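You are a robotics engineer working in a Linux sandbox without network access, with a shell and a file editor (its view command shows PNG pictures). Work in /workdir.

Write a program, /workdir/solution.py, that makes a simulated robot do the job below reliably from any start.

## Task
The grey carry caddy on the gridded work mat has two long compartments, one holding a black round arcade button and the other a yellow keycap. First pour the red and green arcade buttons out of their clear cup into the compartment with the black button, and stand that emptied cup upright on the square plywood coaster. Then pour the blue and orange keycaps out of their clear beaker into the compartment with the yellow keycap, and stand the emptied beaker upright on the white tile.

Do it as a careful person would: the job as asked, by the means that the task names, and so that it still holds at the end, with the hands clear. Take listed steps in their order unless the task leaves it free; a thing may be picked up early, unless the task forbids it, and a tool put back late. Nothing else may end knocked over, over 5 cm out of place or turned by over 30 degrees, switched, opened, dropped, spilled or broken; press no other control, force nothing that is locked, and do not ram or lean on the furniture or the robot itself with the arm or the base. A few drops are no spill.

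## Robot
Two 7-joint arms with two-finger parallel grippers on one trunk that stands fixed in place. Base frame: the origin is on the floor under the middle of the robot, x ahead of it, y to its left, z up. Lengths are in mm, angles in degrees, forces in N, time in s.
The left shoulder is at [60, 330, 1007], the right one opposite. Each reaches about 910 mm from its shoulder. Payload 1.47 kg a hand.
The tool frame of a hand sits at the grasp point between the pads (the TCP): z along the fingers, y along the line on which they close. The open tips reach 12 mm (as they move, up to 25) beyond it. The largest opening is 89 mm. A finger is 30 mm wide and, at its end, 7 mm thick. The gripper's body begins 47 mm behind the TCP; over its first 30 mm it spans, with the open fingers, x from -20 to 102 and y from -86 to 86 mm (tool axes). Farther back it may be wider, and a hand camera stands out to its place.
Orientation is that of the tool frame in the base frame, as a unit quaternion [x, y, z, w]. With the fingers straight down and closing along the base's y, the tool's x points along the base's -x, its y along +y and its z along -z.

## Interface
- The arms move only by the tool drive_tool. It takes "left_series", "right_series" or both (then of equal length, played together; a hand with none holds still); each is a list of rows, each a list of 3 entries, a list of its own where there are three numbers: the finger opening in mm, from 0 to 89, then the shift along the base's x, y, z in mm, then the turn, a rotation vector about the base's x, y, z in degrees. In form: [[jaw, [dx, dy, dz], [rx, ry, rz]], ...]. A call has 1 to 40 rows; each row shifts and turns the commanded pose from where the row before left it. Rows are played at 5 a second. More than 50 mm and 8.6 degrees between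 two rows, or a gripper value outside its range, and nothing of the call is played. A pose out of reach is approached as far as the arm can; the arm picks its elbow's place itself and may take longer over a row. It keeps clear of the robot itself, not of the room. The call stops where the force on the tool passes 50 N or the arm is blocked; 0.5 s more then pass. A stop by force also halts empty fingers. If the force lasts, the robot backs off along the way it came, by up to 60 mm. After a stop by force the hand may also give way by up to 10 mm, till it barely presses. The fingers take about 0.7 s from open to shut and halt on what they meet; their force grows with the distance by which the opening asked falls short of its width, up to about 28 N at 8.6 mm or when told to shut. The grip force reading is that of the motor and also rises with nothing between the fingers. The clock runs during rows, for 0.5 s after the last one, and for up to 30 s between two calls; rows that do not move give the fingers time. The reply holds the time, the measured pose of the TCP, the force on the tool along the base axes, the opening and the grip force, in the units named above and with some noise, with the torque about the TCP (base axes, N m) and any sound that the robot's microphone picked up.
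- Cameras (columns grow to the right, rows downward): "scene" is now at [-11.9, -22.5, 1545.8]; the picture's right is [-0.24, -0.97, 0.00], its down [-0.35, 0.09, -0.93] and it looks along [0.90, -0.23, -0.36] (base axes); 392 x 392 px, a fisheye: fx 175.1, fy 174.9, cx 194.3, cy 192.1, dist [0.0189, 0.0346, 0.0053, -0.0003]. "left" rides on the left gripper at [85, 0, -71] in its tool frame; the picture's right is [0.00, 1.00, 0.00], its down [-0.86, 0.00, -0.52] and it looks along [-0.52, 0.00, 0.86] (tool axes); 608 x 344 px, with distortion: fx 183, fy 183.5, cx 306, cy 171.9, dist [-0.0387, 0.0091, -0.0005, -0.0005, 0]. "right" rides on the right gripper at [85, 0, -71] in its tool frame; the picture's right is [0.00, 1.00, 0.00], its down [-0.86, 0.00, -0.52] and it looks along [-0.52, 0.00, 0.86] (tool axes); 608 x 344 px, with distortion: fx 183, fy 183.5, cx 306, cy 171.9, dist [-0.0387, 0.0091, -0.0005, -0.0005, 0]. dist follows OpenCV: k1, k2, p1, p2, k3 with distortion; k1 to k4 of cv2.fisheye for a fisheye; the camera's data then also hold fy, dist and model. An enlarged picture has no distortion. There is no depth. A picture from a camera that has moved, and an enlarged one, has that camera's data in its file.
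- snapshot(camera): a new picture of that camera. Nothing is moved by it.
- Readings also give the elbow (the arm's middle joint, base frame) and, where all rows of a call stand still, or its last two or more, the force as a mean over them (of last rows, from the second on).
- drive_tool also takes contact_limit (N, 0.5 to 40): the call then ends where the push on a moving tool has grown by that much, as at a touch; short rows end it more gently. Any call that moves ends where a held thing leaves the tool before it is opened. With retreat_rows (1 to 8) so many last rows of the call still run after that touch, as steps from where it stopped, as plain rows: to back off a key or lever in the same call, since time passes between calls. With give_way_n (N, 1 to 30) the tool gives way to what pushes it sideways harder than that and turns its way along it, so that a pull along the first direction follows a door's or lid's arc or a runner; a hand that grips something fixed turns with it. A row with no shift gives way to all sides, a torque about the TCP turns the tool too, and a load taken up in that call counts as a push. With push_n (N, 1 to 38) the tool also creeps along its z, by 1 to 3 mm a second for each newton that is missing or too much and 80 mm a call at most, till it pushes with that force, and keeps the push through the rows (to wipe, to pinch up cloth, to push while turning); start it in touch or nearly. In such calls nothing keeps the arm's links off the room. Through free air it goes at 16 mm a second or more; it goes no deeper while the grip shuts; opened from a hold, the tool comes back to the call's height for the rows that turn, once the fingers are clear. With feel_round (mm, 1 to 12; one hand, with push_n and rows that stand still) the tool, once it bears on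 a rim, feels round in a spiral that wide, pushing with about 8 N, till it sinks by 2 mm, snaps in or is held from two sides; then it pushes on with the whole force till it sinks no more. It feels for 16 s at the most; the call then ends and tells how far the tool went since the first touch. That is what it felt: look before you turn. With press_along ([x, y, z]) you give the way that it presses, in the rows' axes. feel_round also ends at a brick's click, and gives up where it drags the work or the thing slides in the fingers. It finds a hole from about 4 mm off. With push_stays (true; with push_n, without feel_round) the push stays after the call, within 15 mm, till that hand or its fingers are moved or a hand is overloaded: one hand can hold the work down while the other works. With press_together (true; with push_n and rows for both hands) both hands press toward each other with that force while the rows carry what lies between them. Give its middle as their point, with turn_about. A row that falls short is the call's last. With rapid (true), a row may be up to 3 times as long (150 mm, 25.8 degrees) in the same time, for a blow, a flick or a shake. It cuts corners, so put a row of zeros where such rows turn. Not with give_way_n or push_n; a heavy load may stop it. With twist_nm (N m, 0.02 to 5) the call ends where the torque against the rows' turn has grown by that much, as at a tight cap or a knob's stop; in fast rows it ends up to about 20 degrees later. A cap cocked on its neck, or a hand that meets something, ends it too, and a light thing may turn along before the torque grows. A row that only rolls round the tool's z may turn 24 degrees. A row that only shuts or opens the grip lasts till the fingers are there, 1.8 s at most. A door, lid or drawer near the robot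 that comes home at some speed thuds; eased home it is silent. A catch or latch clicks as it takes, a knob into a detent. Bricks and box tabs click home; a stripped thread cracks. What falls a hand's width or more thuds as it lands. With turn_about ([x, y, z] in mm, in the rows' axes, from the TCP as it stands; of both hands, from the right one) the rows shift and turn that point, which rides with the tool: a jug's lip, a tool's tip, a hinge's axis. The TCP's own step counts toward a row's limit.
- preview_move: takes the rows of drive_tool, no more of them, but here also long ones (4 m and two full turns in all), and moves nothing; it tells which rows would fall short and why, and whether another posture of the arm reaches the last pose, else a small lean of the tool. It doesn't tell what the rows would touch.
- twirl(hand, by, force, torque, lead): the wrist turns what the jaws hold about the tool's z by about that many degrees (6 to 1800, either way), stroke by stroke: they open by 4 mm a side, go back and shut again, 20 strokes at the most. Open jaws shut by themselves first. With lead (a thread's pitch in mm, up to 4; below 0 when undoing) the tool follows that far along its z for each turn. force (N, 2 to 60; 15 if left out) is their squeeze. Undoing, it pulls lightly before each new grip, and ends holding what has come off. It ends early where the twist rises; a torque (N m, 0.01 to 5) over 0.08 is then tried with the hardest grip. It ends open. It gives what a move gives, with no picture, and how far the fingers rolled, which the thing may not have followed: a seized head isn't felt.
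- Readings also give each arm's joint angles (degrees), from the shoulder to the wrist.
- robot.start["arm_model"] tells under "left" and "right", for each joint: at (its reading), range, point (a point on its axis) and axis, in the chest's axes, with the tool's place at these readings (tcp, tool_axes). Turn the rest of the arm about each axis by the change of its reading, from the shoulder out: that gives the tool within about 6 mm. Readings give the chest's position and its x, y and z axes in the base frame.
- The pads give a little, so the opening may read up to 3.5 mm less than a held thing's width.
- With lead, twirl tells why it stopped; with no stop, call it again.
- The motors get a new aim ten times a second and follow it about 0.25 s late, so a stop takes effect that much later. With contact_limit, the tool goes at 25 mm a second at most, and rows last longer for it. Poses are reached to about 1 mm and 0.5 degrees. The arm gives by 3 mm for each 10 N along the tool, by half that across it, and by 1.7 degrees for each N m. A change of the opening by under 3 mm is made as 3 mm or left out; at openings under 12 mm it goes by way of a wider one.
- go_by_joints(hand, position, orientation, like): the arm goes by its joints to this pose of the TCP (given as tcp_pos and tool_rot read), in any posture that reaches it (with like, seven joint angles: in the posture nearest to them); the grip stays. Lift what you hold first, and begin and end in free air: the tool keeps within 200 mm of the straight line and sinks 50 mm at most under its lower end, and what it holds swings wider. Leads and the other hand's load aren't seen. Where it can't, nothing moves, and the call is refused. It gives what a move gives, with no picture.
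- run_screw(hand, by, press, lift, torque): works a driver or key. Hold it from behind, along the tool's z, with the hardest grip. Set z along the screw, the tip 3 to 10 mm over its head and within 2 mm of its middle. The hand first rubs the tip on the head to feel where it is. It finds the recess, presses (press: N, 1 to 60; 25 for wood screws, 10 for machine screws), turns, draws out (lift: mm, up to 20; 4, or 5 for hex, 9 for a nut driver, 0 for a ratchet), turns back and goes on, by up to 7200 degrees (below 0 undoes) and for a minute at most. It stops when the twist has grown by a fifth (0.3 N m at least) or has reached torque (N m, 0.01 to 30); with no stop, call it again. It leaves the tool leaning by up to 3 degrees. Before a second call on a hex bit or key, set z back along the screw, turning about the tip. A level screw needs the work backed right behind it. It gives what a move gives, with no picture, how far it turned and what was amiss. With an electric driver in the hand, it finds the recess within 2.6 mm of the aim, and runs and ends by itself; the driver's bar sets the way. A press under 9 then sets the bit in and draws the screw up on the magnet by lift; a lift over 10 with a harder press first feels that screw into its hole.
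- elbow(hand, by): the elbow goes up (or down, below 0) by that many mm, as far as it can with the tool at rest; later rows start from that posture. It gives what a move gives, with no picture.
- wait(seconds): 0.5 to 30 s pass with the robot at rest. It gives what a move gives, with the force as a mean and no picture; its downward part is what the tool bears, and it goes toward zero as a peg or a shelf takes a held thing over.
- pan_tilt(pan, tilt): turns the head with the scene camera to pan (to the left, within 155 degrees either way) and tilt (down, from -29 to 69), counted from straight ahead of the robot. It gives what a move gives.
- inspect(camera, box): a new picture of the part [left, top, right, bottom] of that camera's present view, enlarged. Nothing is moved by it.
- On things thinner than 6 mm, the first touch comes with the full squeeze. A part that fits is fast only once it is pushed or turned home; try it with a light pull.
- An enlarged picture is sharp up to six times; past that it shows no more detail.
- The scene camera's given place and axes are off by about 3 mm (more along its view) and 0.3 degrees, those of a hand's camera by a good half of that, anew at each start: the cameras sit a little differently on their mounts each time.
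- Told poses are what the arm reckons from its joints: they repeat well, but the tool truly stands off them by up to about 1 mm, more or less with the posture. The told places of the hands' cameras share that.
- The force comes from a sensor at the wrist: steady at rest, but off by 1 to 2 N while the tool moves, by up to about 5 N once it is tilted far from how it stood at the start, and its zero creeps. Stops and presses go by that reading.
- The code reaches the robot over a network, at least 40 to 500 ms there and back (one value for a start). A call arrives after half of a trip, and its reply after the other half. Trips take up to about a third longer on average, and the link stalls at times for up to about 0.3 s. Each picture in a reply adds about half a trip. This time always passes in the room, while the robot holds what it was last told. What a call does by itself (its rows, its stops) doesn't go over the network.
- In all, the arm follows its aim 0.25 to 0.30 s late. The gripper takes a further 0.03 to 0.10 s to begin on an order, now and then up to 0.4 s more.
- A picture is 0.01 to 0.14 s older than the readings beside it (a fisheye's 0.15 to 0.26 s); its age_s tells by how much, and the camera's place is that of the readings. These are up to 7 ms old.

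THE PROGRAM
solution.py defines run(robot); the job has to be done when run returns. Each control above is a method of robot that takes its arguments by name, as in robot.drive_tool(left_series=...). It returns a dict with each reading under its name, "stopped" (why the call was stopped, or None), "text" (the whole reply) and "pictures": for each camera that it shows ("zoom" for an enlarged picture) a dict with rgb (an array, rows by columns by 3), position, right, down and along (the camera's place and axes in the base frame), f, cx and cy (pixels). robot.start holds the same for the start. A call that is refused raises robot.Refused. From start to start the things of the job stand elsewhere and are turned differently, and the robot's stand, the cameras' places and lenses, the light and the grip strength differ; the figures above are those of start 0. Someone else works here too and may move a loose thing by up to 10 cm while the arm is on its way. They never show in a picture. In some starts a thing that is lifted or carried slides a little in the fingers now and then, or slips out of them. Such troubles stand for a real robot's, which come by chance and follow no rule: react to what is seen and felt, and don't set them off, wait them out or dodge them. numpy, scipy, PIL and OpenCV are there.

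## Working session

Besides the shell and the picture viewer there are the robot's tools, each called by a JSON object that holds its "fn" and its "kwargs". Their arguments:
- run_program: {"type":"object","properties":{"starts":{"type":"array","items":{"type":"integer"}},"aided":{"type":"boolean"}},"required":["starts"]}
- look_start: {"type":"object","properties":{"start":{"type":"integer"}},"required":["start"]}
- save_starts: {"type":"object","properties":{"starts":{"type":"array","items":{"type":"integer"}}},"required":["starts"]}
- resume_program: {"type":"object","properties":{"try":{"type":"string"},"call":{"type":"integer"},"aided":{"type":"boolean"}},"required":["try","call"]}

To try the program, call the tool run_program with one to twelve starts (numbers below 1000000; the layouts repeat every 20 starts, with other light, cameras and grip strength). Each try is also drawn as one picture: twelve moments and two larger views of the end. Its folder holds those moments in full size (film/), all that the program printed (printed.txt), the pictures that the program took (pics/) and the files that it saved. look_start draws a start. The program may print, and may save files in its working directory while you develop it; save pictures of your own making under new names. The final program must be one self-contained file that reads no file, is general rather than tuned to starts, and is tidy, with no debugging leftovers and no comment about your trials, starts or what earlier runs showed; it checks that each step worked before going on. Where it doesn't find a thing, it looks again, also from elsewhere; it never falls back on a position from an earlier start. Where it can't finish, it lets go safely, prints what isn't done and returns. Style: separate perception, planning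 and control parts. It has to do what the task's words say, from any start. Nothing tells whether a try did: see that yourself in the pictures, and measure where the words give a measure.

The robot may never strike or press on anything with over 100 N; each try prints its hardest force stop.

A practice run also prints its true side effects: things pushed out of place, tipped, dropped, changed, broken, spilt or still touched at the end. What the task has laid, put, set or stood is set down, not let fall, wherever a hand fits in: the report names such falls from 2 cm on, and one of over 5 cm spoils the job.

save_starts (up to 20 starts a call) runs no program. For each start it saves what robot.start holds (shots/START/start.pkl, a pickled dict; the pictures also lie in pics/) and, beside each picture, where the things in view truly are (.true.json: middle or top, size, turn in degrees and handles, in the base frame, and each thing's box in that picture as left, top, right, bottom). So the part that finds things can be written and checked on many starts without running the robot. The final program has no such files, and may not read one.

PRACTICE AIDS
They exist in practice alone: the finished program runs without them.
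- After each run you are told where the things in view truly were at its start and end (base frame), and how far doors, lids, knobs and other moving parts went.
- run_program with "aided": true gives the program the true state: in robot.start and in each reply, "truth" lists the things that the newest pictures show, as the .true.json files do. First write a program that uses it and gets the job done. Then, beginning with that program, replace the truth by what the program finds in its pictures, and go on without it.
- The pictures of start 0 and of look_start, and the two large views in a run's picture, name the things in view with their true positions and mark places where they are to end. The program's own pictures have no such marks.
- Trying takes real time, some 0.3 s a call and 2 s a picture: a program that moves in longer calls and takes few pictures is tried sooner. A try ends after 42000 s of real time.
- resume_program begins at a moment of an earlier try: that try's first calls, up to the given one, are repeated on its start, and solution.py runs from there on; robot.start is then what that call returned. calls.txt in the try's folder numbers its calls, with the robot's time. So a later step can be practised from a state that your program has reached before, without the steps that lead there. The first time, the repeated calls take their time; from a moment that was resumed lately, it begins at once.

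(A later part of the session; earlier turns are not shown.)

View /workdir/view/m0.png

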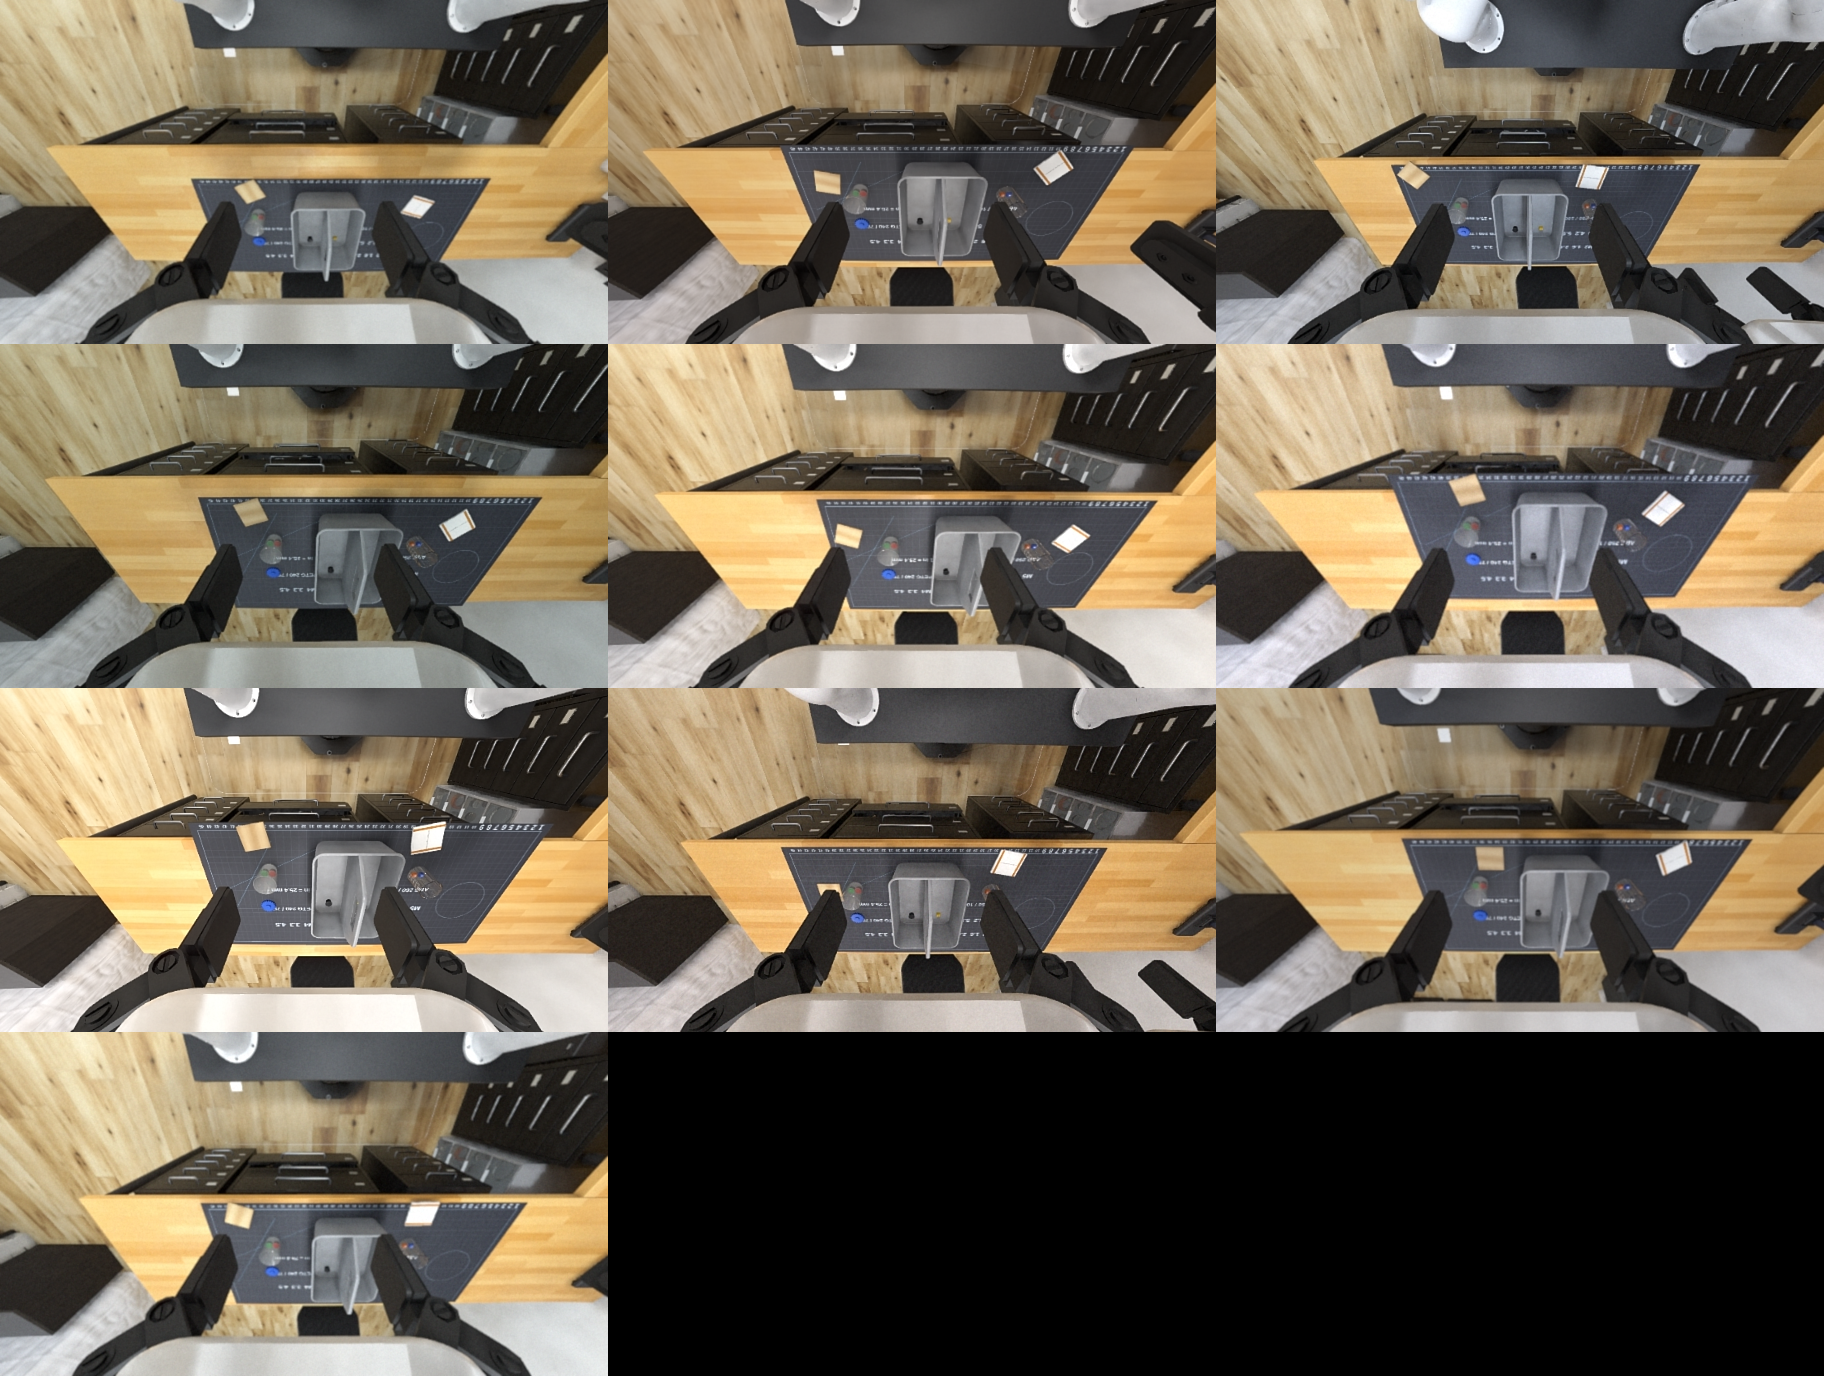

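View /workdir/view/m1.png

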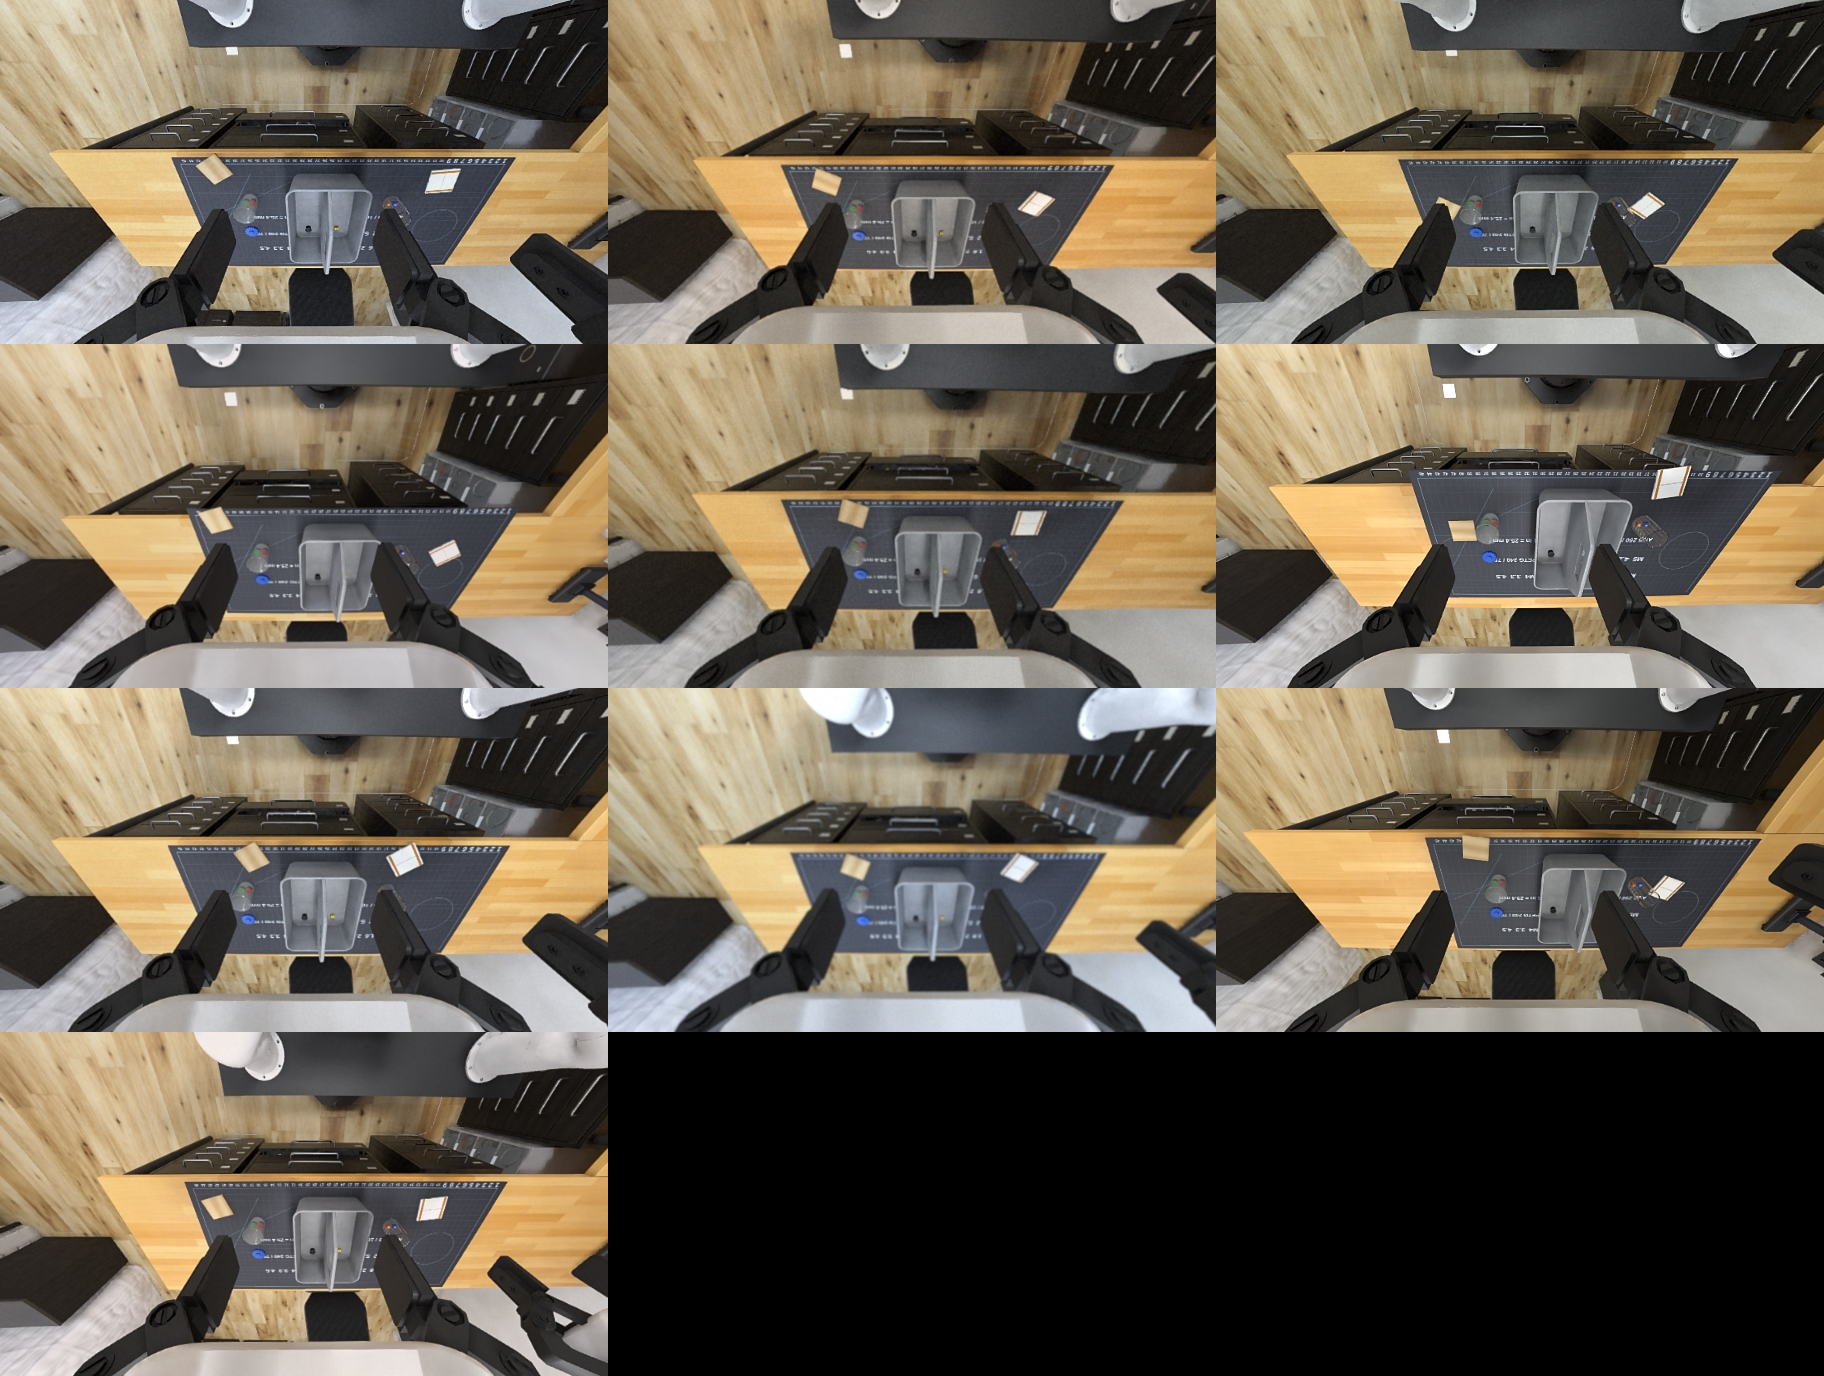

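```bash
cd /workdir; cat > devlib.py <<'EOF'
import numpy as np, pickle
from scipy.spatial.transform import Rotation as Rot
from PIL import Image

def tool_R(yaw, down, roll=0):
    """fingers point along azimuth yaw, `down` degrees below level; camera side up."""
    y, d = np.radians(yaw), np.radians(down)
    z = np.array([np.cos(y)*np.cos(d), np.sin(y)*np.cos(d), -np.sin(d)])
    x = np.array([np.cos(y)*np.sin(d), np.sin(y)*np.sin(d), np.cos(d)])
    R = np.column_stack([x, np.cross(z, x), z])
    return R @ Rot.from_euler('z', roll, degrees=True).as_matrix()

class Dev:
    def __init__(s, robot):
        s.r = robot; s.last = robot.start; s.n = 0
    def pose(s, h):
        return np.array(s.last[h+'_tcp_pos']), Rot.from_quat(s.last[h+'_tool_rot']).as_matrix()
    def rows(s, h, p, R, jaw, step=40, astep=7.5):
        p0, R0 = s.pose(h)
        rv = Rot.from_matrix(R @ R0.T).as_rotvec(degrees=True)
        n = int(max(1, np.ceil(np.linalg.norm(p-p0)/step), np.ceil(np.linalg.norm(rv)/astep)))
        return [[jaw, ((p-p0)/n).tolist(), (rv/n).tolist()]]*n
    def go(s, h, p, R, jaw=89, step=40, astep=7.5, **kw):
        rows = s.rows(h, np.array(p, float), R, jaw, step, astep)
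        for i in range(0, len(rows), 40):
            s.last = s.r.drive_tool(**{h+'_series': rows[i:i+40]}, **kw)
        p1, R1 = s.pose(h)
        print('go', h, np.round(p), 'err', np.round(p1-p, 1), round(np.degrees(Rot.from_matrix(R1@R.T).magnitude()), 1), s.last['stopped'], s.last[h+'_joint angles'], 't', s.last['time_s'])
        return s.last
    def save(s, name, rep):
        pickle.dump(rep, open(name+'.pkl', 'wb'))
EOF
cat > solution.py <<'EOF'
import sys; sys.path.insert(0,'/workdir')
from devlib import *
def run(robot):
    d = Dev(robot)
    print(dir(robot))
    r = robot.pan_tilt(pan=0, tilt=48); d.last = r
    print(r['text'], r.keys(), r['pictures'].keys())
    r = robot.inspect(camera='scene', box=[130,140,260,250])
    print(r['text'], {k:(v if k!='rgb' else v.shape) for k,v in r['pictures']['zoom'].items()})
    T = {t['name']: t for t in robot.start['truth']}
    print(robot.start['truth'])
    cup = np.array(T['empty measuring cup']['centre']); bk = np.array(T['lab beaker']['centre'])
    for h, c in (('right', cup), ('left', bk)):
        sg = 1 if h == 'right' else -1
        R = tool_R(0, 40)
        r = robot.preview_move(**{h+'_series': d.rows(h, np.array([c[0]-200, c[1], 1100.]), R, 89)})
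        print(r['text'])
EOF
```

```text
(no output)
```

{"fn": "run_program", "kwargs": {"starts": [1], "aided": true}}

```text
start 1: the program ran to its end; ended at 3 s after 4 calls; force stops 0; side effects: none; picture: runs/002_start1/film.png
truly, at the start (base frame, mm): empty measuring cup middle [617.0, -330.0, 856.0], turned -90.0 degrees; caddy top [662.0, -109.0, 817.0], turned 0.0 degrees; arcade button middle [617.0, -317.0, 827.0], turned -90.0 degrees; arcade button middle [617.0, -343.0, 827.0], turned -90.0 degrees; plywood coaster middle [582.0, -444.0, 815.0], turned 79.0 degrees; lab beaker middle [630.0, 210.0, 860.0], turned 0.0 degrees; caddy top [662.0, 8.0, 817.0], turned 0.0 degrees; transfer tile middle [521.0, 352.0, 816.0], turned 137.0 degrees
truly, at the end (base frame, mm): empty measuring cup middle [617.0, -330.0, 856.0], turned -90.0 degrees; caddy top [662.0, -109.0, 817.0], turned 0.0 degrees; arcade button middle [617.0, -317.0, 827.0], turned -90.0 degrees; arcade button middle [617.0, -343.0, 827.0], turned -90.0 degrees; plywood coaster middle [582.0, -444.0, 815.0], turned 79.0 degrees; lab beaker middle [630.0, 210.0, 860.0], turned 0.0 degrees; caddy top [662.0, 8.0, 817.0], turned 0.0 degrees; transfer tile middle [521.0, 352.0, 816.0], turned 137.0 degrees
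p_pos: [310.2, 82.3, 1285.2]
left_tool_rot: [-0.001, 1.0, 0.0, 0.0]
left_wrist_force: [0.0, 0.1, 0.0]
left_torque: [-0.01, 0.0, 0.0]
left_opening: 88.8
left_finger_force: 0.1
left_joint angles: [40.0, -8.5, 3.9, 70.9, 0.6, 117.6, -135.8]
left_elbow: [64.1, 322.1, 1305.0]
right_tcp_pos: [293.0, -129.1, 1285.1]
right_tool_rot: [0.0, 1.0, 0.0, 0.0]
right_wrist_force: [0.2, 0.2, 0.0]
right_torque: [-0.02, 0.03, 0.0]
right_opening: 88.8
right_finger_force: 0.0
right_joint angles: [44.5, -16.8, -2.5, 78.8, -0.8, 118.0, -138.3]
right_elbow: [37.1, -356.0, 1303.0]
chest position: [0.0, 0.1, 1007.0]
chest axes: [[1.0, 0.0, 0.0], [0.0, 1.0, 0.0], [0.0, 0.0, 1.0]]
head pan, tilt: [0.0, 48.0] dict_keys(['stopped', 'text', 'time_s', 'left_tcp_pos', 'left_tool_rot', 'left_wrist_force', 'left_torque', 'left_opening', 'left_finger_force', 'left_joint angles', 'left_elbow', 'right_tcp_pos', 'right_tool_rot', 'right_wrist_force', 'right_torque', 'right_opening', 'right_finger_force', 'right_joint angles', 'right_elbow', 'chest position', 'chest axes', 'head pan, tilt', 'truth', 'pictures']) dict_keys([])
2.78 times; it has an f, cx and cy of its own {'position': array([ -23.2,    0. , 1504.9]), 'right': array([-3.e-04, -1.e+00,  0.e+00]), 'down': array([-7.429e-01,  2.000e-04, -6.694e-01]), 'along': array([ 6.694e-01, -2.000e-04, -7.429e-01]), 'f': 487.4, 'cx': 193.5, 'cy': 186.5, 'age_s': 0.209, 'rgb': (392, 392, 3)}
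[{'name': 'empty measuring cup', 'centre': [617.0, -330.0, 856.0], 'size': [76.0, 74.0, 85.0], 'yaw': -90.0, 'tilt': 0, 'foot_top_z': [813.0, 898.0]}, {'name': 'caddy', 'top': [662.0, -109.0, 817.0], 'size': [316.0, 99.0], 'yaw': 0.0}, {'name': 'arcade button', 'centre': [617.0, -317.0, 827.0], 'size': [22.0, 22.0, 20.0], 'yaw': -90.0, 'tilt': 0, 'foot_top_z': [817.0, 837.0]}, {'name': 'arcade button', 'centre': [617.0, -343.0, 827.0], 'size': [22.0, 22.0, 20.0], 'yaw': -90.0, 'tilt': 0, 'foot_top_z': [817.0, 837.0]}, {'name': 'plywood coaster', 'centre': [582.0, -444.0, 815.0], 'size': [90.0, 90.0, 5.0], 'yaw': 79.0, 'tilt': 0, 'foot_top_z': [813.0, 818.0]}, {'name': 'lab beaker', 'centre': [630.0, 210.0, 860.0], 'size': [75.0, 71.0, 95.0], 'yaw': 0.0, 'tilt': 0, 'foot_top_z': [813.0, 908.0]}, {'name': 'caddy', 'top': [662.0, 8.0, 817.0], 'size': [316.0, 99.0], 'yaw': 0.0}, {'name': 'transfer tile', 'centre': [521.0, 352.0, 816.0], 'size': [100.0, 100.0, 7.0], 'yaw': 137.0, 'tilt': 0, 'foot_top_z': [813.0, 820.0]}]
every row is in reach
every row is in reach
```

```bash
cd /workdir; cat > solution.py <<'EOF'
import sys; sys.path.insert(0,'/workdir')
from devlib import *
def run(robot):
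    d = Dev(robot)
    T = {t['name']: t for t in robot.start['truth']}
    cup = np.array(T['empty measuring cup']['centre']); bk = np.array(T['lab beaker']['centre'])
    for h, c in (('right', cup), ('left', bk)):
        R = tool_R(0, 40)
        r = d.go(h, [c[0]-200, c[1], 1100.], R)
        print(r['text'], r['pictures'].keys())
        r = d.go(h, [c[0]-170, c[1], 930.], tool_R(0,20))
        robot.snapshot(camera=h)
        r = robot.inspect(camera=h, box=[230,80,382,200])
        print(r['text'], {k:(v if k!='rgb' else v.shape) for k,v in r['pictures']['zoom'].items()})
        r = d.go(h, [c[0]-120, c[1], 1050.], tool_R(0,55))
        robot.snapshot(camera=h)
        r = robot.inspect(camera=h, box=[230,100,382,220])
    r = robot.pan_tilt(pan=0, tilt=48); d.last = r
    robot.snapshot(camera='scene')
    r = robot.inspect(camera='scene', box=[130,140,260,250])
    r = d.go('right', [400, -330, 1000.], tool_R(45,0))
    robot.snapshot(camera='right')
    r = d.go('right', [620, -330, 1050.], tool_R(90,10))
    robot.snapshot(camera='right')
EOF
```

```text
(no output)
```

{"fn": "run_program", "kwargs": {"starts": [12], "aided": true}}

```text
start 12: the program ran to its end; ended at 27 s after 21 calls; force stops 0; side effects: none; picture: runs/003_start12/film.png
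truly, at the start (base frame, mm): empty measuring cup middle [655.0, -330.0, 856.0], turned -90.0 degrees; caddy top [700.0, -109.0, 817.0], turned 0.0 degrees; arcade button middle [655.0, -317.0, 827.0], turned -90.0 degrees; arcade button middle [655.0, -343.0, 827.0], turned -90.0 degrees; plywood coaster middle [693.0, -452.0, 815.0], turned -33.0 degrees; lab beaker middle [668.0, 210.0, 860.0], turned 0.0 degrees; caddy top [700.0, 8.0, 817.0], turned 0.0 degrees; transfer tile middle [684.0, 343.0, 816.0], turned -34.0 degrees
truly, at the end (base frame, mm): empty measuring cup middle [655.0, -330.0, 856.0], turned -90.0 degrees; caddy top [700.0, -109.0, 817.0], turned 0.0 degrees; arcade button middle [655.0, -317.0, 827.0], turned -90.0 degrees; arcade button middle [655.0, -343.0, 827.0], turned -90.0 degrees; plywood coaster middle [693.0, -452.0, 815.0], turned -33.0 degrees; lab beaker middle [668.0, 210.0, 860.0], turned 0.0 degrees; caddy top [700.0, 8.0, 817.0], turned 0.0 degrees; transfer tile middle [684.0, 343.0, 816.0], turned -34.0 degrees; printed gear middle [825.0, -350.0, 821.0], turned -90.0 degrees; carry caddy middle [700.0, -50.0, 918.0], turned 0.0 degrees; arcade button middle [800.0, -109.0, 827.0], turned -90.0 degrees; keycap middle [800.0, 8.0, 822.0], turned -90.0 degrees
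-0.0, 1007.1]
chest axes: [[1.0, 0.0, 0.0], [0.0, 1.0, 0.0], [0.0, 0.0, 1.0]]
head pan, tilt: [11.9, 24.7] dict_keys([])
go right [ 485. -330.  930.] err [-0.2  1.4  0.1] 0.6 None [33.9, 11.4, -35.3, 172.3, -3.6, -71.8, 6.6] t 7.4
2.85 times; it has an f, cx and cy of its own {'position': array([ 447.6, -328.5, 1034.1]), 'right': array([ 0.0075, -1.    ,  0.0042]), 'down': array([-0.778 , -0.0085, -0.6282]), 'along': array([ 0.6282,  0.0014, -0.7781]), 'f': 521.3, 'cx': 303.7, 'cy': 264.9, 'age_s': 0.04, 'rgb': (346, 608, 3)}
go right [ 535. -330. 1050.] err [-0.7 -0.5  0.4] 0.3 None [-33.1, -27.5, 31.1, 139.8, 27.9, 31.0, -20.1] t 10.1
go left [ 468.  210. 1100.] err [-86.9 -64.6  98.8] 96.5 None [163.9, -59.8, -42.9, 93.8, -76.4, 154.4, -175.4] t 14.6
time_s: 14.6
left_tcp_pos: [381.1, 145.4, 1198.8]
left_tool_rot: [0.603, 0.746, 0.281, 0.0]
left_wrist_force: [-0.3, -0.1, 0.2]
left_torque: [-0.01, -0.01, -0.02]
left_opening: 88.7
left_finger_force: 0.0
left_joint angles: [163.9, -59.8, -42.9, 93.8, -76.4, 154.4, -175.4]
left_elbow: [295.0, 360.2, 1188.0]
left hand out of reach, approached as far as the arm can: row 12 (row 12: the arm would meet the robot's body; short by 10.0 mm and 7.0 degrees)
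right_tcp_pos: [534.5, -330.8, 1050.3]
right_tool_rot: [0.953, -0.002, 0.303, 0.0]
right_wrist_force: [-0.2, 0.2, -0.2]
right_torque: [-0.02, -0.05, -0.01]
right_opening: 88.7
right_finger_force: 0.1
right_joint angles: [-32.9, -27.5, 30.9, 139.9, 28.0, 30.8, -20.2]
right_elbow: [-5.1, -256.0, 1288.1]
left joints allow a turn about the tool's z of: [0.0, -360.0]
chest position: [-0.0, -0.0, 1007.1]
chest axes: [[1.0, -0.0001, 0.0], [0.0001, 1.0, 0.0], [0.0, 0.0, 1.0]]
head pan, tilt: [11.9, 24.7] dict_keys([])
go left [498. 210. 930.] err [-115.8  -63.3  268.2] 98.2 None [164.7, -60.7, -42.4, 93.9, -77.3, 155.4, -175.0] t 15.6
2.85 times; it has an f, cx and cy of its own {'position': array([ 334.7,  194. , 1286.4]), 'right': array([0.9004, 0.1135, 0.4201]), 'down': array([ 0.0563, -0.9876,  0.1461]), 'along': array([ 0.4314, -0.1079, -0.8957]), 'f': 521.3, 'cx': 303.7, 'cy': 264.9, 'age_s': 0.051, 'rgb': (346, 608, 3)}
go left [ 548.  210. 1050.] err [-165.8  -63.2  148.1] 97.5 None [164.7, -60.7, -42.4, 93.9, -77.2, 155.4, -175.1] t 17.3
go right [ 400. -330. 1000.] err [0.3 0.3 0.3] 0.3 None [11.7, -41.5, -55.9, 168.4, 75.4, 58.3, -140.7] t 23.2
go right [ 620. -330. 1050.] err [ 0.  -0.9  1.3] 0.3 None [116.2, -48.4, -121.3, 85.8, 38.3, 85.4, -109.3] t 26.7
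```

```bash
cd /workdir; ls -R runs/003_start12 | head -80; cat runs/003_start12/calls.txt | cut -c1-200; head -c 2500 runs/003_start12/printed.txt
```

```text
runs/003_start12:
calls.txt
film
film.png
pics
printed.txt
solution.py

runs/003_start12/film:
00_0s.png
01_5s.png
02_5s.png
03_11s.png
04_11s.png
05_16s.png
06_16s.png
07_20s.png
08_20s.png
09_27s.png
10_27s.png
11_27s.png

runs/003_start12/pics:
000_left.json
000_left.png
000_right.json
000_right.png
000_scene.json
000_scene.png
004_right.json
004_right.png
005_zoom.json
005_zoom.png
007_right.json
007_right.png
008_zoom.json
008_zoom.png
012_left.json
012_left.png
014_zoom.json
014_zoom.png
016_left.json
016_left.png
017_zoom.json
017_zoom.png
019_scene.json
019_scene.png
020_zoom.json
020_zoom.png
022_right.json
022_right.png
025_right.json
025_right.png
1 5.5 s drive_tool
2 7.4 s drive_tool
3 7.7 s snapshot
4 8.1 s inspect
5 10.1 s drive_tool
6 10.4 s snapshot
7 10.8 s inspect
8 14.6 s drive_tool
9 15.6 s drive_tool
10 15.8 s snapshot
11 16.2 s inspect
12 17.3 s drive_tool
13 17.6 s snapshot
14 17.9 s inspect
15 19.6 s pan_tilt
16 19.8 s snapshot
17 20.2 s inspect
18 23.2 s drive_tool
19 23.5 s snapshot
20 26.7 s drive_tool
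21 27.0 s snapshot
go right [ 455. -330. 1100.] err [ 0.6 -0.5 -0.5] 0.3 None [-13.2, -51.1, 13.7, 157.7, 25.7, 24.0, -18.3] t 5.5
time_s: 5.5
left_tcp_pos: [306.6, 91.6, 1285.2]
left_tool_rot: [0.001, 1.0, 0.0, 0.0]
left_wrist_force: [-0.2, 0.0, 0.1]
left_torque: [0.0, -0.02, 0.0]
left_opening: 88.7
left_finger_force: 0.1
left_joint angles: [38.6, -10.3, 4.2, 72.7, 0.8, 117.6, -136.9]
left_elbow: [57.1, 327.9, 1305.1]
right_tcp_pos: [455.6, -330.5, 1099.5]
right_tool_rot: [0.907, -0.002, 0.422, 0.001]
right_wrist_force: [-0.3, 0.1, -0.3]
right_torque: [-0.01, -0.06, -0.01]
right_opening: 88.7
right_finger_force: 0.2
right_joint angles: [-13.2, -51.1, 13.7, 157.7, 25.7, 24.0, -18.3]
right_elbow: [-128.0, -273.1, 1230.9]
right joints allow a turn about the tool's z of: [220.0, -220.0]
chest position: [-0.0, -0.0, 1007.1]
chest axes: [[1.0, 0.0, 0.0], [0.0, 1.0, 0.0], [0.0, 0.0, 1.0]]
head pan, tilt: [11.9, 24.7] dict_keys([])
go right [ 485. -330.  930.] err [-0.2  1.4  0.1] 0.6 None [33.9, 11.4, -35.3, 172.3, -3.6, -71.8, 6.6] t 7.4
2.85 times; it has an f, cx and cy of its own {'position': array([ 447.6, -328.5, 1034.1]), 'right': array([ 0.0075, -1.    ,  0.0042]), 'down': array([-0.778 , -0.0085, -0.6282]), 'along': array([ 0.6282,  0.0014, -0.7781]), 'f': 521.3, 'cx': 303.7, 'cy': 264.9, 'age_s': 0.04, 'rgb': (346, 608, 3)}
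go right [ 535. -330. 1050.] err [-0.7 -0.5  0.4] 0.3 None [-33.1, -27.5, 31.1, 139.8, 27.9, 31.0, -20.1] t 10.1
go left [ 468.  210. 1100.] err [-86.9 -64.6  98.8] 96.5 None [163.9, -59.8, -42.9, 93.8, -76.4, 154.4, -175.4] t 14.6
time_s: 14.6
left_tcp_pos: [381.1, 145.4, 1198.8]
left_tool_rot: [0.603, 0.746, 0.281, 0.0]
left_wrist_force: [-0.3, -0.1, 0.2]
left_torque: [-0.01, -0.01, -0.02]
left_opening: 88.7
left_finger_force: 0.0
left_joint angles: [163.9, -59.8, -42.9, 93.8, -76.4, 154.4, -175.4]
left_elbow: [295.0, 360.2, 1188.0]
left hand out of reach, approached as far as the arm can: row 12 (row 12: the arm would meet the robot's body; short by 10.0 mm and 7.0 degrees)
right_tcp_pos: [534.5, -330.8, 1050.3]
right_tool_rot: [0.953, -0.002, 0.303, 0.0]
right_wrist_force: [-0.2, 0.2, -0.2]
right_torque: [-0.02, -0.05, -0.01]
right_opening: 88.7
right_finger_force: 0.1
right_joint angles: [-32.9, -27.5, 30.9, 139.9, 28.0, 30.8, -20.2]
right_elbow: [-5.1, -256.0, 1288.1]
left joints allow a turn about the tool's z of: [0.0, -360.0]
chest position: [-0.0, -0.0, 1007.1]
chest axes: [[1.0, -0.0001, 0.0], [0.0001, 1.0, 0.0], [0.0, 0.0, 1.0]]
head pan, 
```

View /workdir/runs/003_start12/film.png

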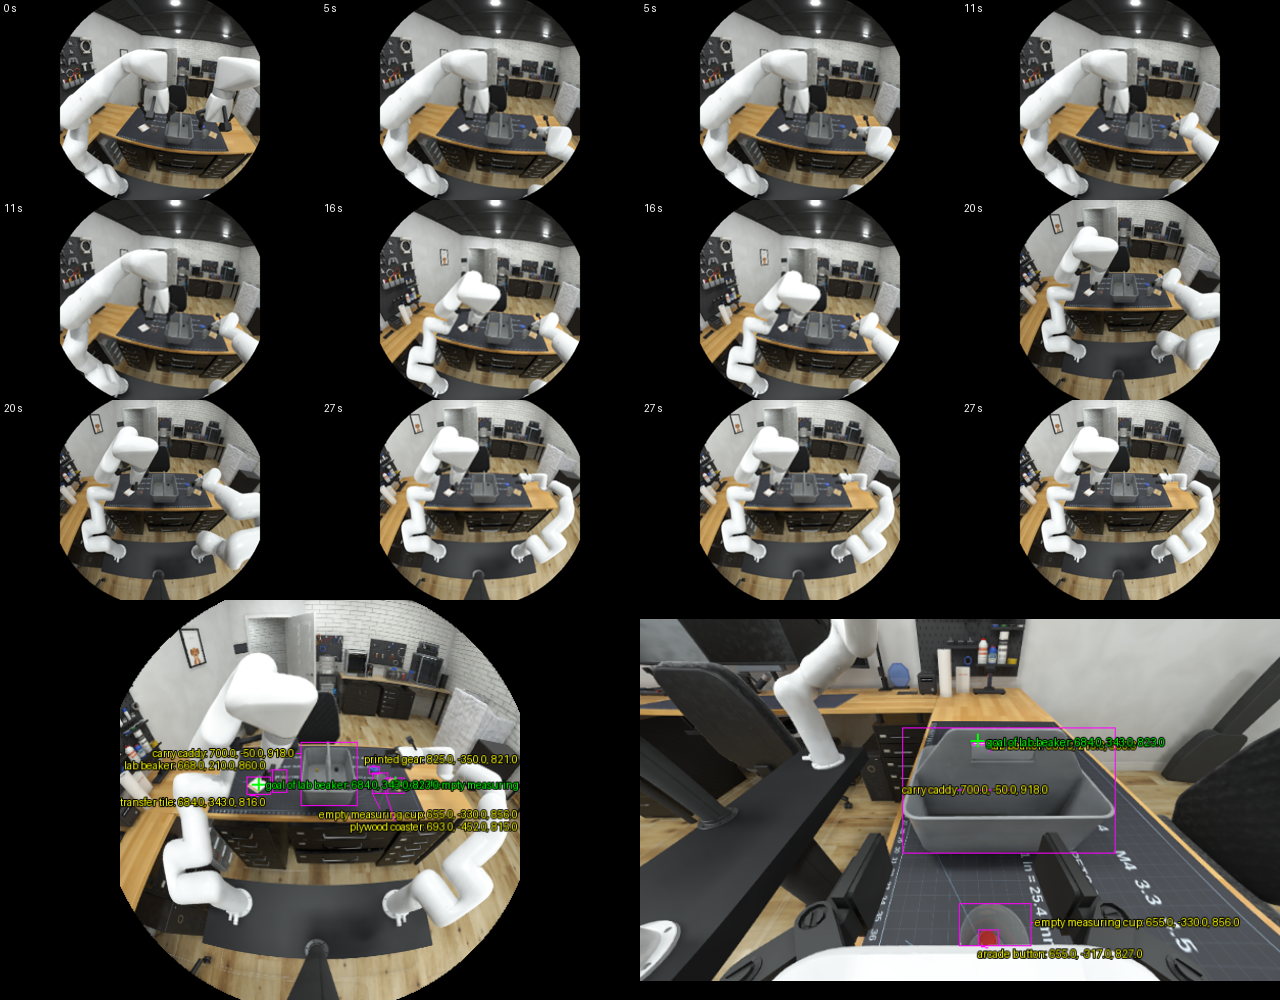

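```bash
cd /workdir; cat > mont.py <<'EOF'
import sys
from PIL import Image, ImageDraw
out, cols = sys.argv[1], int(sys.argv[2]); fs = sys.argv[3:]
ims=[Image.open(f).convert('RGB') for f in fs]
w=max(i.width for i in ims); h=max(i.height for i in ims)
W=Image.new('RGB',(w*cols,h*((len(ims)+cols-1)//cols)))
for k,(i,f) in enumerate(zip(ims,fs)):
    ImageDraw.Draw(i).text((3,3),'/'.join(f.split('/')[-3:]).replace('/pics','').replace('.png',''),fill=(255,255,0))
    W.paste(i,(w*(k%cols),h*(k//cols)))
W.save(out)
EOF
P=runs/003_start12/pics; python3 mont.py view/a.png 2 $P/004_right.png $P/005_zoom.png $P/007_right.png $P/008_zoom.png $P/019_scene.png $P/020_zoom.png $P/022_right.png $P/025_right.png
```

```text
(no output)
```

View /workdir/view/a.png

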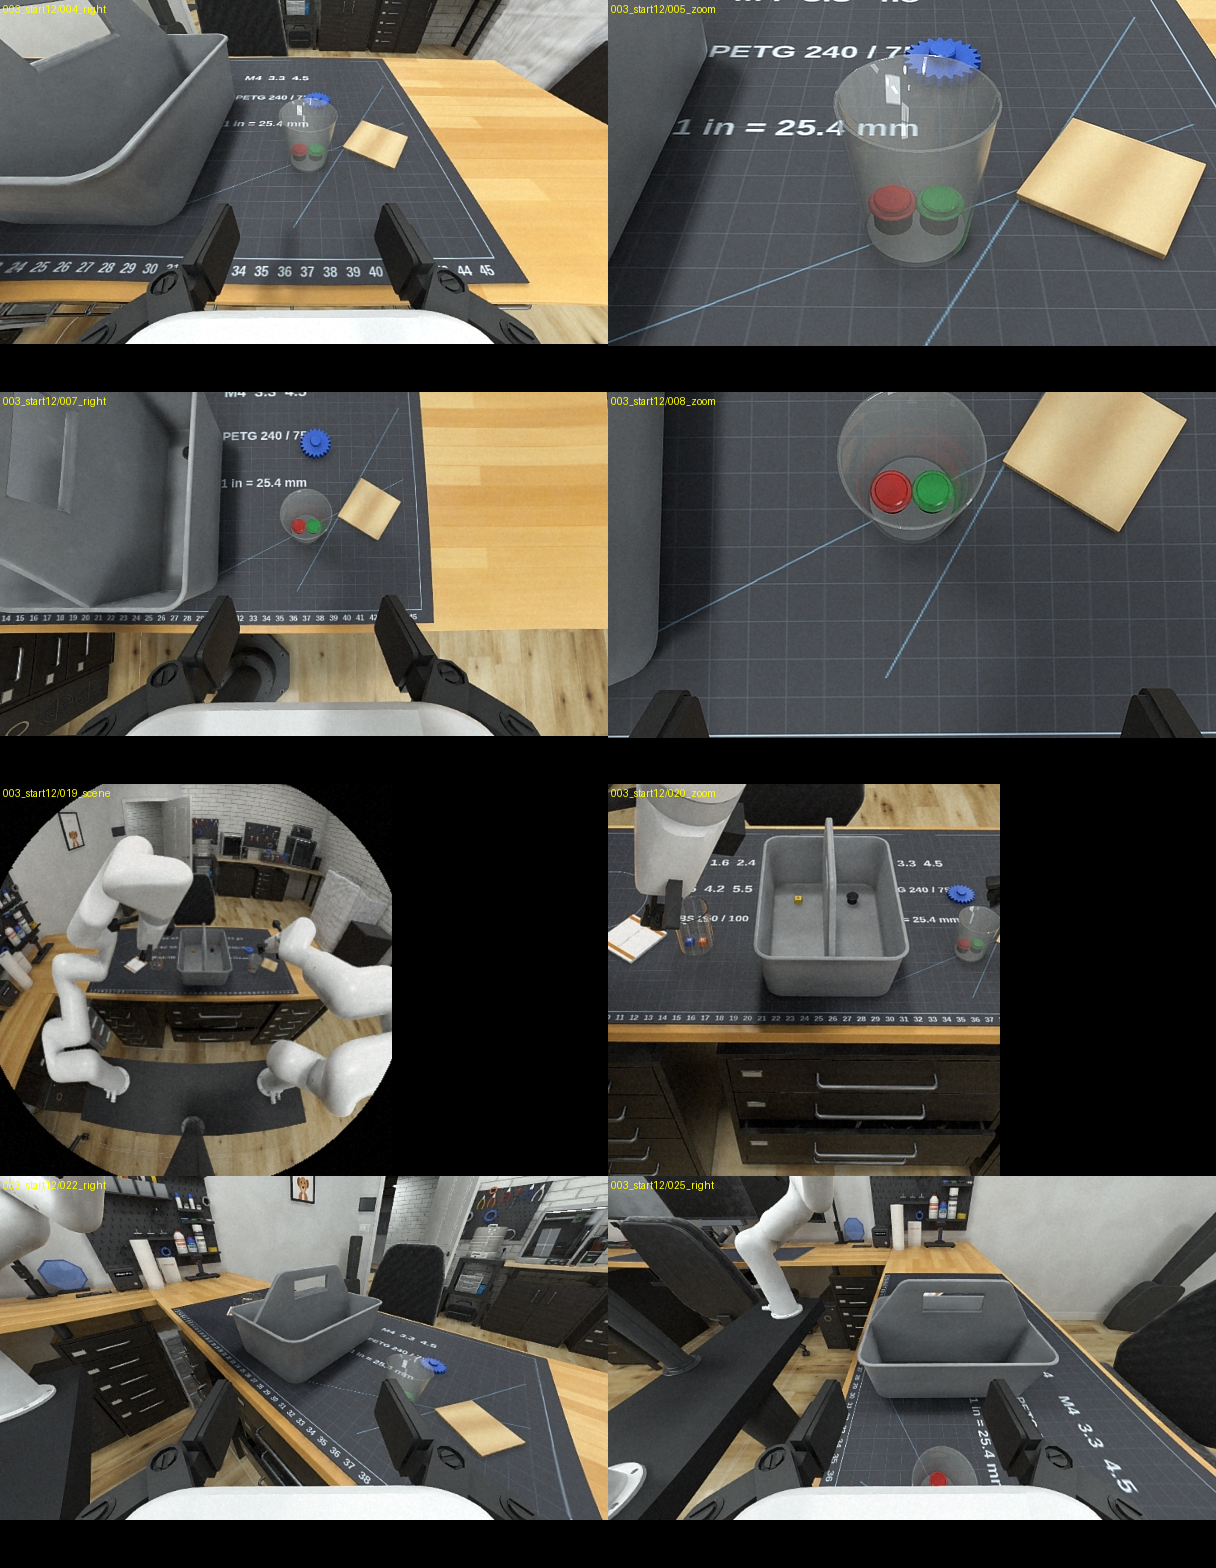

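```bash
cd /workdir; cat >> devlib.py <<'EOF'

class Kin:
    def __init__(s, start, h):
        m = start['arm_model'][h]
        C = np.array(start['chest axes']).T; c = np.array(start['chest position'])
        s.at = np.radians(m['at']); s.rng = np.radians(m['range'])
        s.pt = np.array(m['point']) @ C.T + c
        s.ax = np.array(m['axis']) @ C.T; s.ax /= np.linalg.norm(s.ax, axis=1)[:, None]
        s.tcp = C @ m['tcp'] + c
        s.R = Rot.from_matrix(C @ np.array(m['tool_axes']).T).as_matrix()
    def fk(s, q):
        R = np.eye(3); t = np.zeros(3); P = []; A = []
        Rs = Rot.from_rotvec(s.ax*(q-s.at)[:, None]).as_matrix()
        for i in range(7):
            P.append(R@s.pt[i]+t); A.append(R@s.ax[i])
            t = t + R@(s.pt[i]-Rs[i]@s.pt[i]); R = R@Rs[i]
        return R@s.tcp+t, R@s.R, np.array(P), np.array(A)
    def ik(s, p, R, q, iters=100, pull=0.0):
        q = np.array(q, float); mid = s.rng.mean(1); half = (s.rng[:,1]-s.rng[:,0])/2
        for k in range(iters):
            p1, R1, P, A = s.fk(q)
            e = np.r_[(p-p1)/300, Rot.from_matrix(R@R1.T).as_rotvec()]
            if np.linalg.norm(e) < 1e-4 and (pull == 0 or k > 20): return q, True
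            J = np.vstack([np.cross(A, p1-P).T/300, A.T])
            Ji = J.T@np.linalg.inv(J@J.T+1e-3*np.eye(6))
            dq = Ji@e
            if pull and k < iters-10: dq += (np.eye(7)-np.linalg.pinv(J)@J)@(-pull*((q-mid)/half)**5)
            dq *= min(1, 0.3/np.abs(dq).max())
            q = np.clip(q+dq, s.rng[:,0], s.rng[:,1])
        return q, np.linalg.norm(e) < 2e-3
EOF
cat > /tmp/k.py <<'EOF'
import sys; sys.path.insert(0,'/workdir')
from devlib import *
np.set_printoptions(precision=1, suppress=True, linewidth=200)
st = pickle.load(open('/workdir/shots/12/start.pkl','rb'))
K = Kin(st,'right')
print(K.fk(np.radians([33.9, 11.4, -35.3, 172.3, -3.6, -71.8, 6.6])))
print(K.fk(np.zeros(7)))
for c in ([655,-330,878],[766,-330,878],[444,-316,883],[520,-633,883],[550,-178,883]):
  for az in (-30,0,15,30,45,60):
    out=[]
    for seed in ([0,20,0,100,0,50,150],[0,20,0,100,0,50,-150],[0,20,0,100,150,-50,0],[0,20,0,100,-150,-50,0]):
        q,ok=K.ik(np.array(c,float),tool_R(az,45,180),np.radians(seed),pull=0.2)
        out.append(str(np.degrees(q).round().astype(int)) if ok else '-')
    print(c,az,*out)
EOF
python3 /tmp/k.py
```

```text
(array([ 484.4, -329. ,  929.5]), array([[ 0.3,  0. ,  0.9],
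       [ 0. , -1. ,  0. ],
       [ 0.9,  0. , -0.3]]), array([[  59.9, -330. , 1007.1],
       [  59.9, -330. , 1007.1],
       [ 108. , -297.7, 1294.3],
       [ 159.8, -299.5, 1285.8],
       [ 226.8, -339.9,  943.6],
       [ 226.8, -339.9,  943.6],
       [ 343.8, -330. ,  981.1]]), array([[ 0. ,  0. ,  1. ],
       [-0.6,  0.8,  0. ],
       [ 0.2,  0.1,  1. ],
       [ 0. ,  1. , -0.1],
       [-0. , -0.1, -1. ],
       [-0. ,  1. , -0.1],
       [ 0.9,  0. , -0.3]]))
(array([ -41.1, -329.9, 1889.3]), array([[-1., -0., -0.],
       [ 0., -1.,  0.],
       [-0.,  0.,  1.]]), array([[  59.9, -330. , 1007.1],
       [  59.9, -330. , 1007.1],
       [  59.9, -330. , 1300.1],
       [ 112.4, -330.1, 1300.1],
       [  34.9, -330. , 1642.5],
       [  34.9, -330. , 1642.5],
       [ -41.1, -329.9, 1739.5]]), array([[ 0.,  0.,  1.],
       [ 0.,  1.,  0.],
       [-0., -0.,  1.],
       [ 0.,  1., -0.],
       [ 0.,  0.,  1.],
       [ 0.,  1., -0.],
       [-0.,  0.,  1.]]))
[655, -330, 878] -30 [ 78  62 -74 121  83  19 167] [ 33  20 -34 122 -76  13 -74] [ 35  34 -20 102 122 -26  99] [  60   54  -77  103 -119  -27   -7]
[655, -330, 878] 0 [-25  23  36 130  47 -21 132] [  25   23  -36  130  -47  -21 -132] [ 18  21 -12 113 132  -3  56] [ -18   21   12  113 -132   -3  -56]
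[655, -330, 878] 15 [-53  33  65 124  67 -17  87] [ -27   23   13  124  -68  -18 -138] [-39  28  47 110 130  -9  28] [ -44   29   35  112 -123   -8  -88]
[655, -330, 878] 30 [-33  20  34 122  76  13  74] [ -78   62   74  121  -83   19 -167] [-60  54  77 103 119 -27   7] [ -35   34   20  102 -122  -26  -99]
[655, -330, 878] 45 [-30  21  25 118  64  30  72] - [-58  71  85  88 127 -43 -25] [ -27   41   11   88 -127  -43 -102]
[655, -330, 878] 60 [-30  25  21 110  53  44  69] - [-49  79  87  68 134 -60 -51] [ -22   52    4   68 -132  -61 -105]
[766, -330, 878] -30 - [  24   37  -27   99  -46   14 -100] [  8  57  11  55 122 -45  76] [  35   73  -76   55 -124  -45   17]
[766, -330, 878] 0 [ 11  35  -5 102  59  -3 128] [ -11   35    5  102  -59   -3 -128] [-14  45  31  78 119 -24  49] [  14   45  -31   78 -119  -24  -49]
[766, -330, 878] 15 [-15  35  21 103  47   0 115] [ -49   53   53   98  -78   12 -147] [-32  57  58  73 118 -31  19] [  -2   47  -14   73 -120  -30  -68]
[766, -330, 878] 30 [-24  37  27  99  46  14 100] - [-35  73  76  55 124 -45 -17] [  -8   57  -11   55 -122  -45  -76]
[766, -330, 878] 45 [-26  40  25  92  43  30  91] - - -
[766, -330, 878] 60 [-26  45  22  81  38  47  84] - - -
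[444, -316, 883] -30 [-53 -61  90 162  85  18 174] [ -7 -21  14 162 -87  21 -63] [ 30   2   7 155  91 -41 147] -
[444, -316, 883] 0 [ 87 -32 -64 169  59 -45 126] [ -80  -36   64  170  -58  -44 -119] [-36 -25  52 157 138   6  65] [  24  -20  -32  156 -143    5  -48]
[444, -316, 883] 15 [ 75 -43 -62 169  60 -34 100] [  -8  -10  -14  171  -53  -29 -161] [ 32 -19 -28 153 145   1  22] [ -19  -10   -3  170  -55  -31 -158]
[444, -316, 883] 30 [ 14 -21 -13 162  93  16  62] [  57  -42  -88  161  -88    1 -161] - [ -25    0   -7  158  -86  -39 -148]
[444, -316, 883] 45 [ -3 -18  -7 159  76  35  61] - [-101   59  104  142  126  -29   -9] [ -38    9    5  146 -105  -45 -143]
[444, -316, 883] 60 [-12 -11  -5 152  64  49  55] - [-92  70  99 130 133 -43 -32] [ -44   17   13  133 -121  -50 -138]
[520, -633, 883] -30 [-80  19  56 141  38 -23 136] [  -5   16  -40  140  -45  -24 -140] [-20  13  -8 122 139  -1  43] [ -82   18   42  123 -135    0  -62]
[520, -633, 883] 0 [-33  10  -4 129  86  26  67] - [-103   53   83  112  121  -27    3] [ -59   26    5  115 -105  -35 -119]
[520, -633, 883] 15 [-37  13  -6 125  73  40  64] - [-99  69  88  98 129 -43 -26] [ -57   35    1  100 -118  -48 -116]
[520, -633, 883] 30 [-41  18  -6 117  62  54  60] - [-91  77  89  81 135 -58 -50] [ -55   45    0   82 -127  -62 -115]
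[520, -633, 883] 45 [-45  24  -5 107  53  66  55] - [-79  81  87  59 141 -74 -70] [ -53   57   -1   60 -133  -77 -115]
[520, -633, 883] 60 [-47  32  -3  94  45  78  51] - - -
[550, -178, 883] -30 - [ 29   7  -2 133 -74  38 -62] [ 51  29 -11 111 119 -43 120] [  91   67  -90  110 -127  -39   21]
[550, -178, 883] 0 - [  19    4   -5  136 -110   10  -59] [ 43  12  -7 142  64 -26 146] [  84   17  -71  129 -131   -3  -28]
[550, -178, 883] 15 [-39  19  70 146  51 -31 131] [  81   21  -75  147  -46  -29 -129] [ 81  14 -57 130 142   2  53] [ -11    8   24  128 -150    0  -35]
[550, -178, 883] 30 [  3   5  19 133 122   5  51] [ -20   10   24  147  -43  -23 -161] [-35  10  56 130 134   0  34] [ -64   28   70  132 -126    3  -91]
[550, -178, 883] 45 [ -4   4  20 137  94  19  64] - [-59  37  83 124 126 -15  12] [ -51   26   49  128 -110  -17 -119]
[550, -178, 883] 60 [-11   6  20 134  77  32  64] - [-58  62  90 114 124 -34 -12] [ -30   29   27  114 -123  -35 -114]
```

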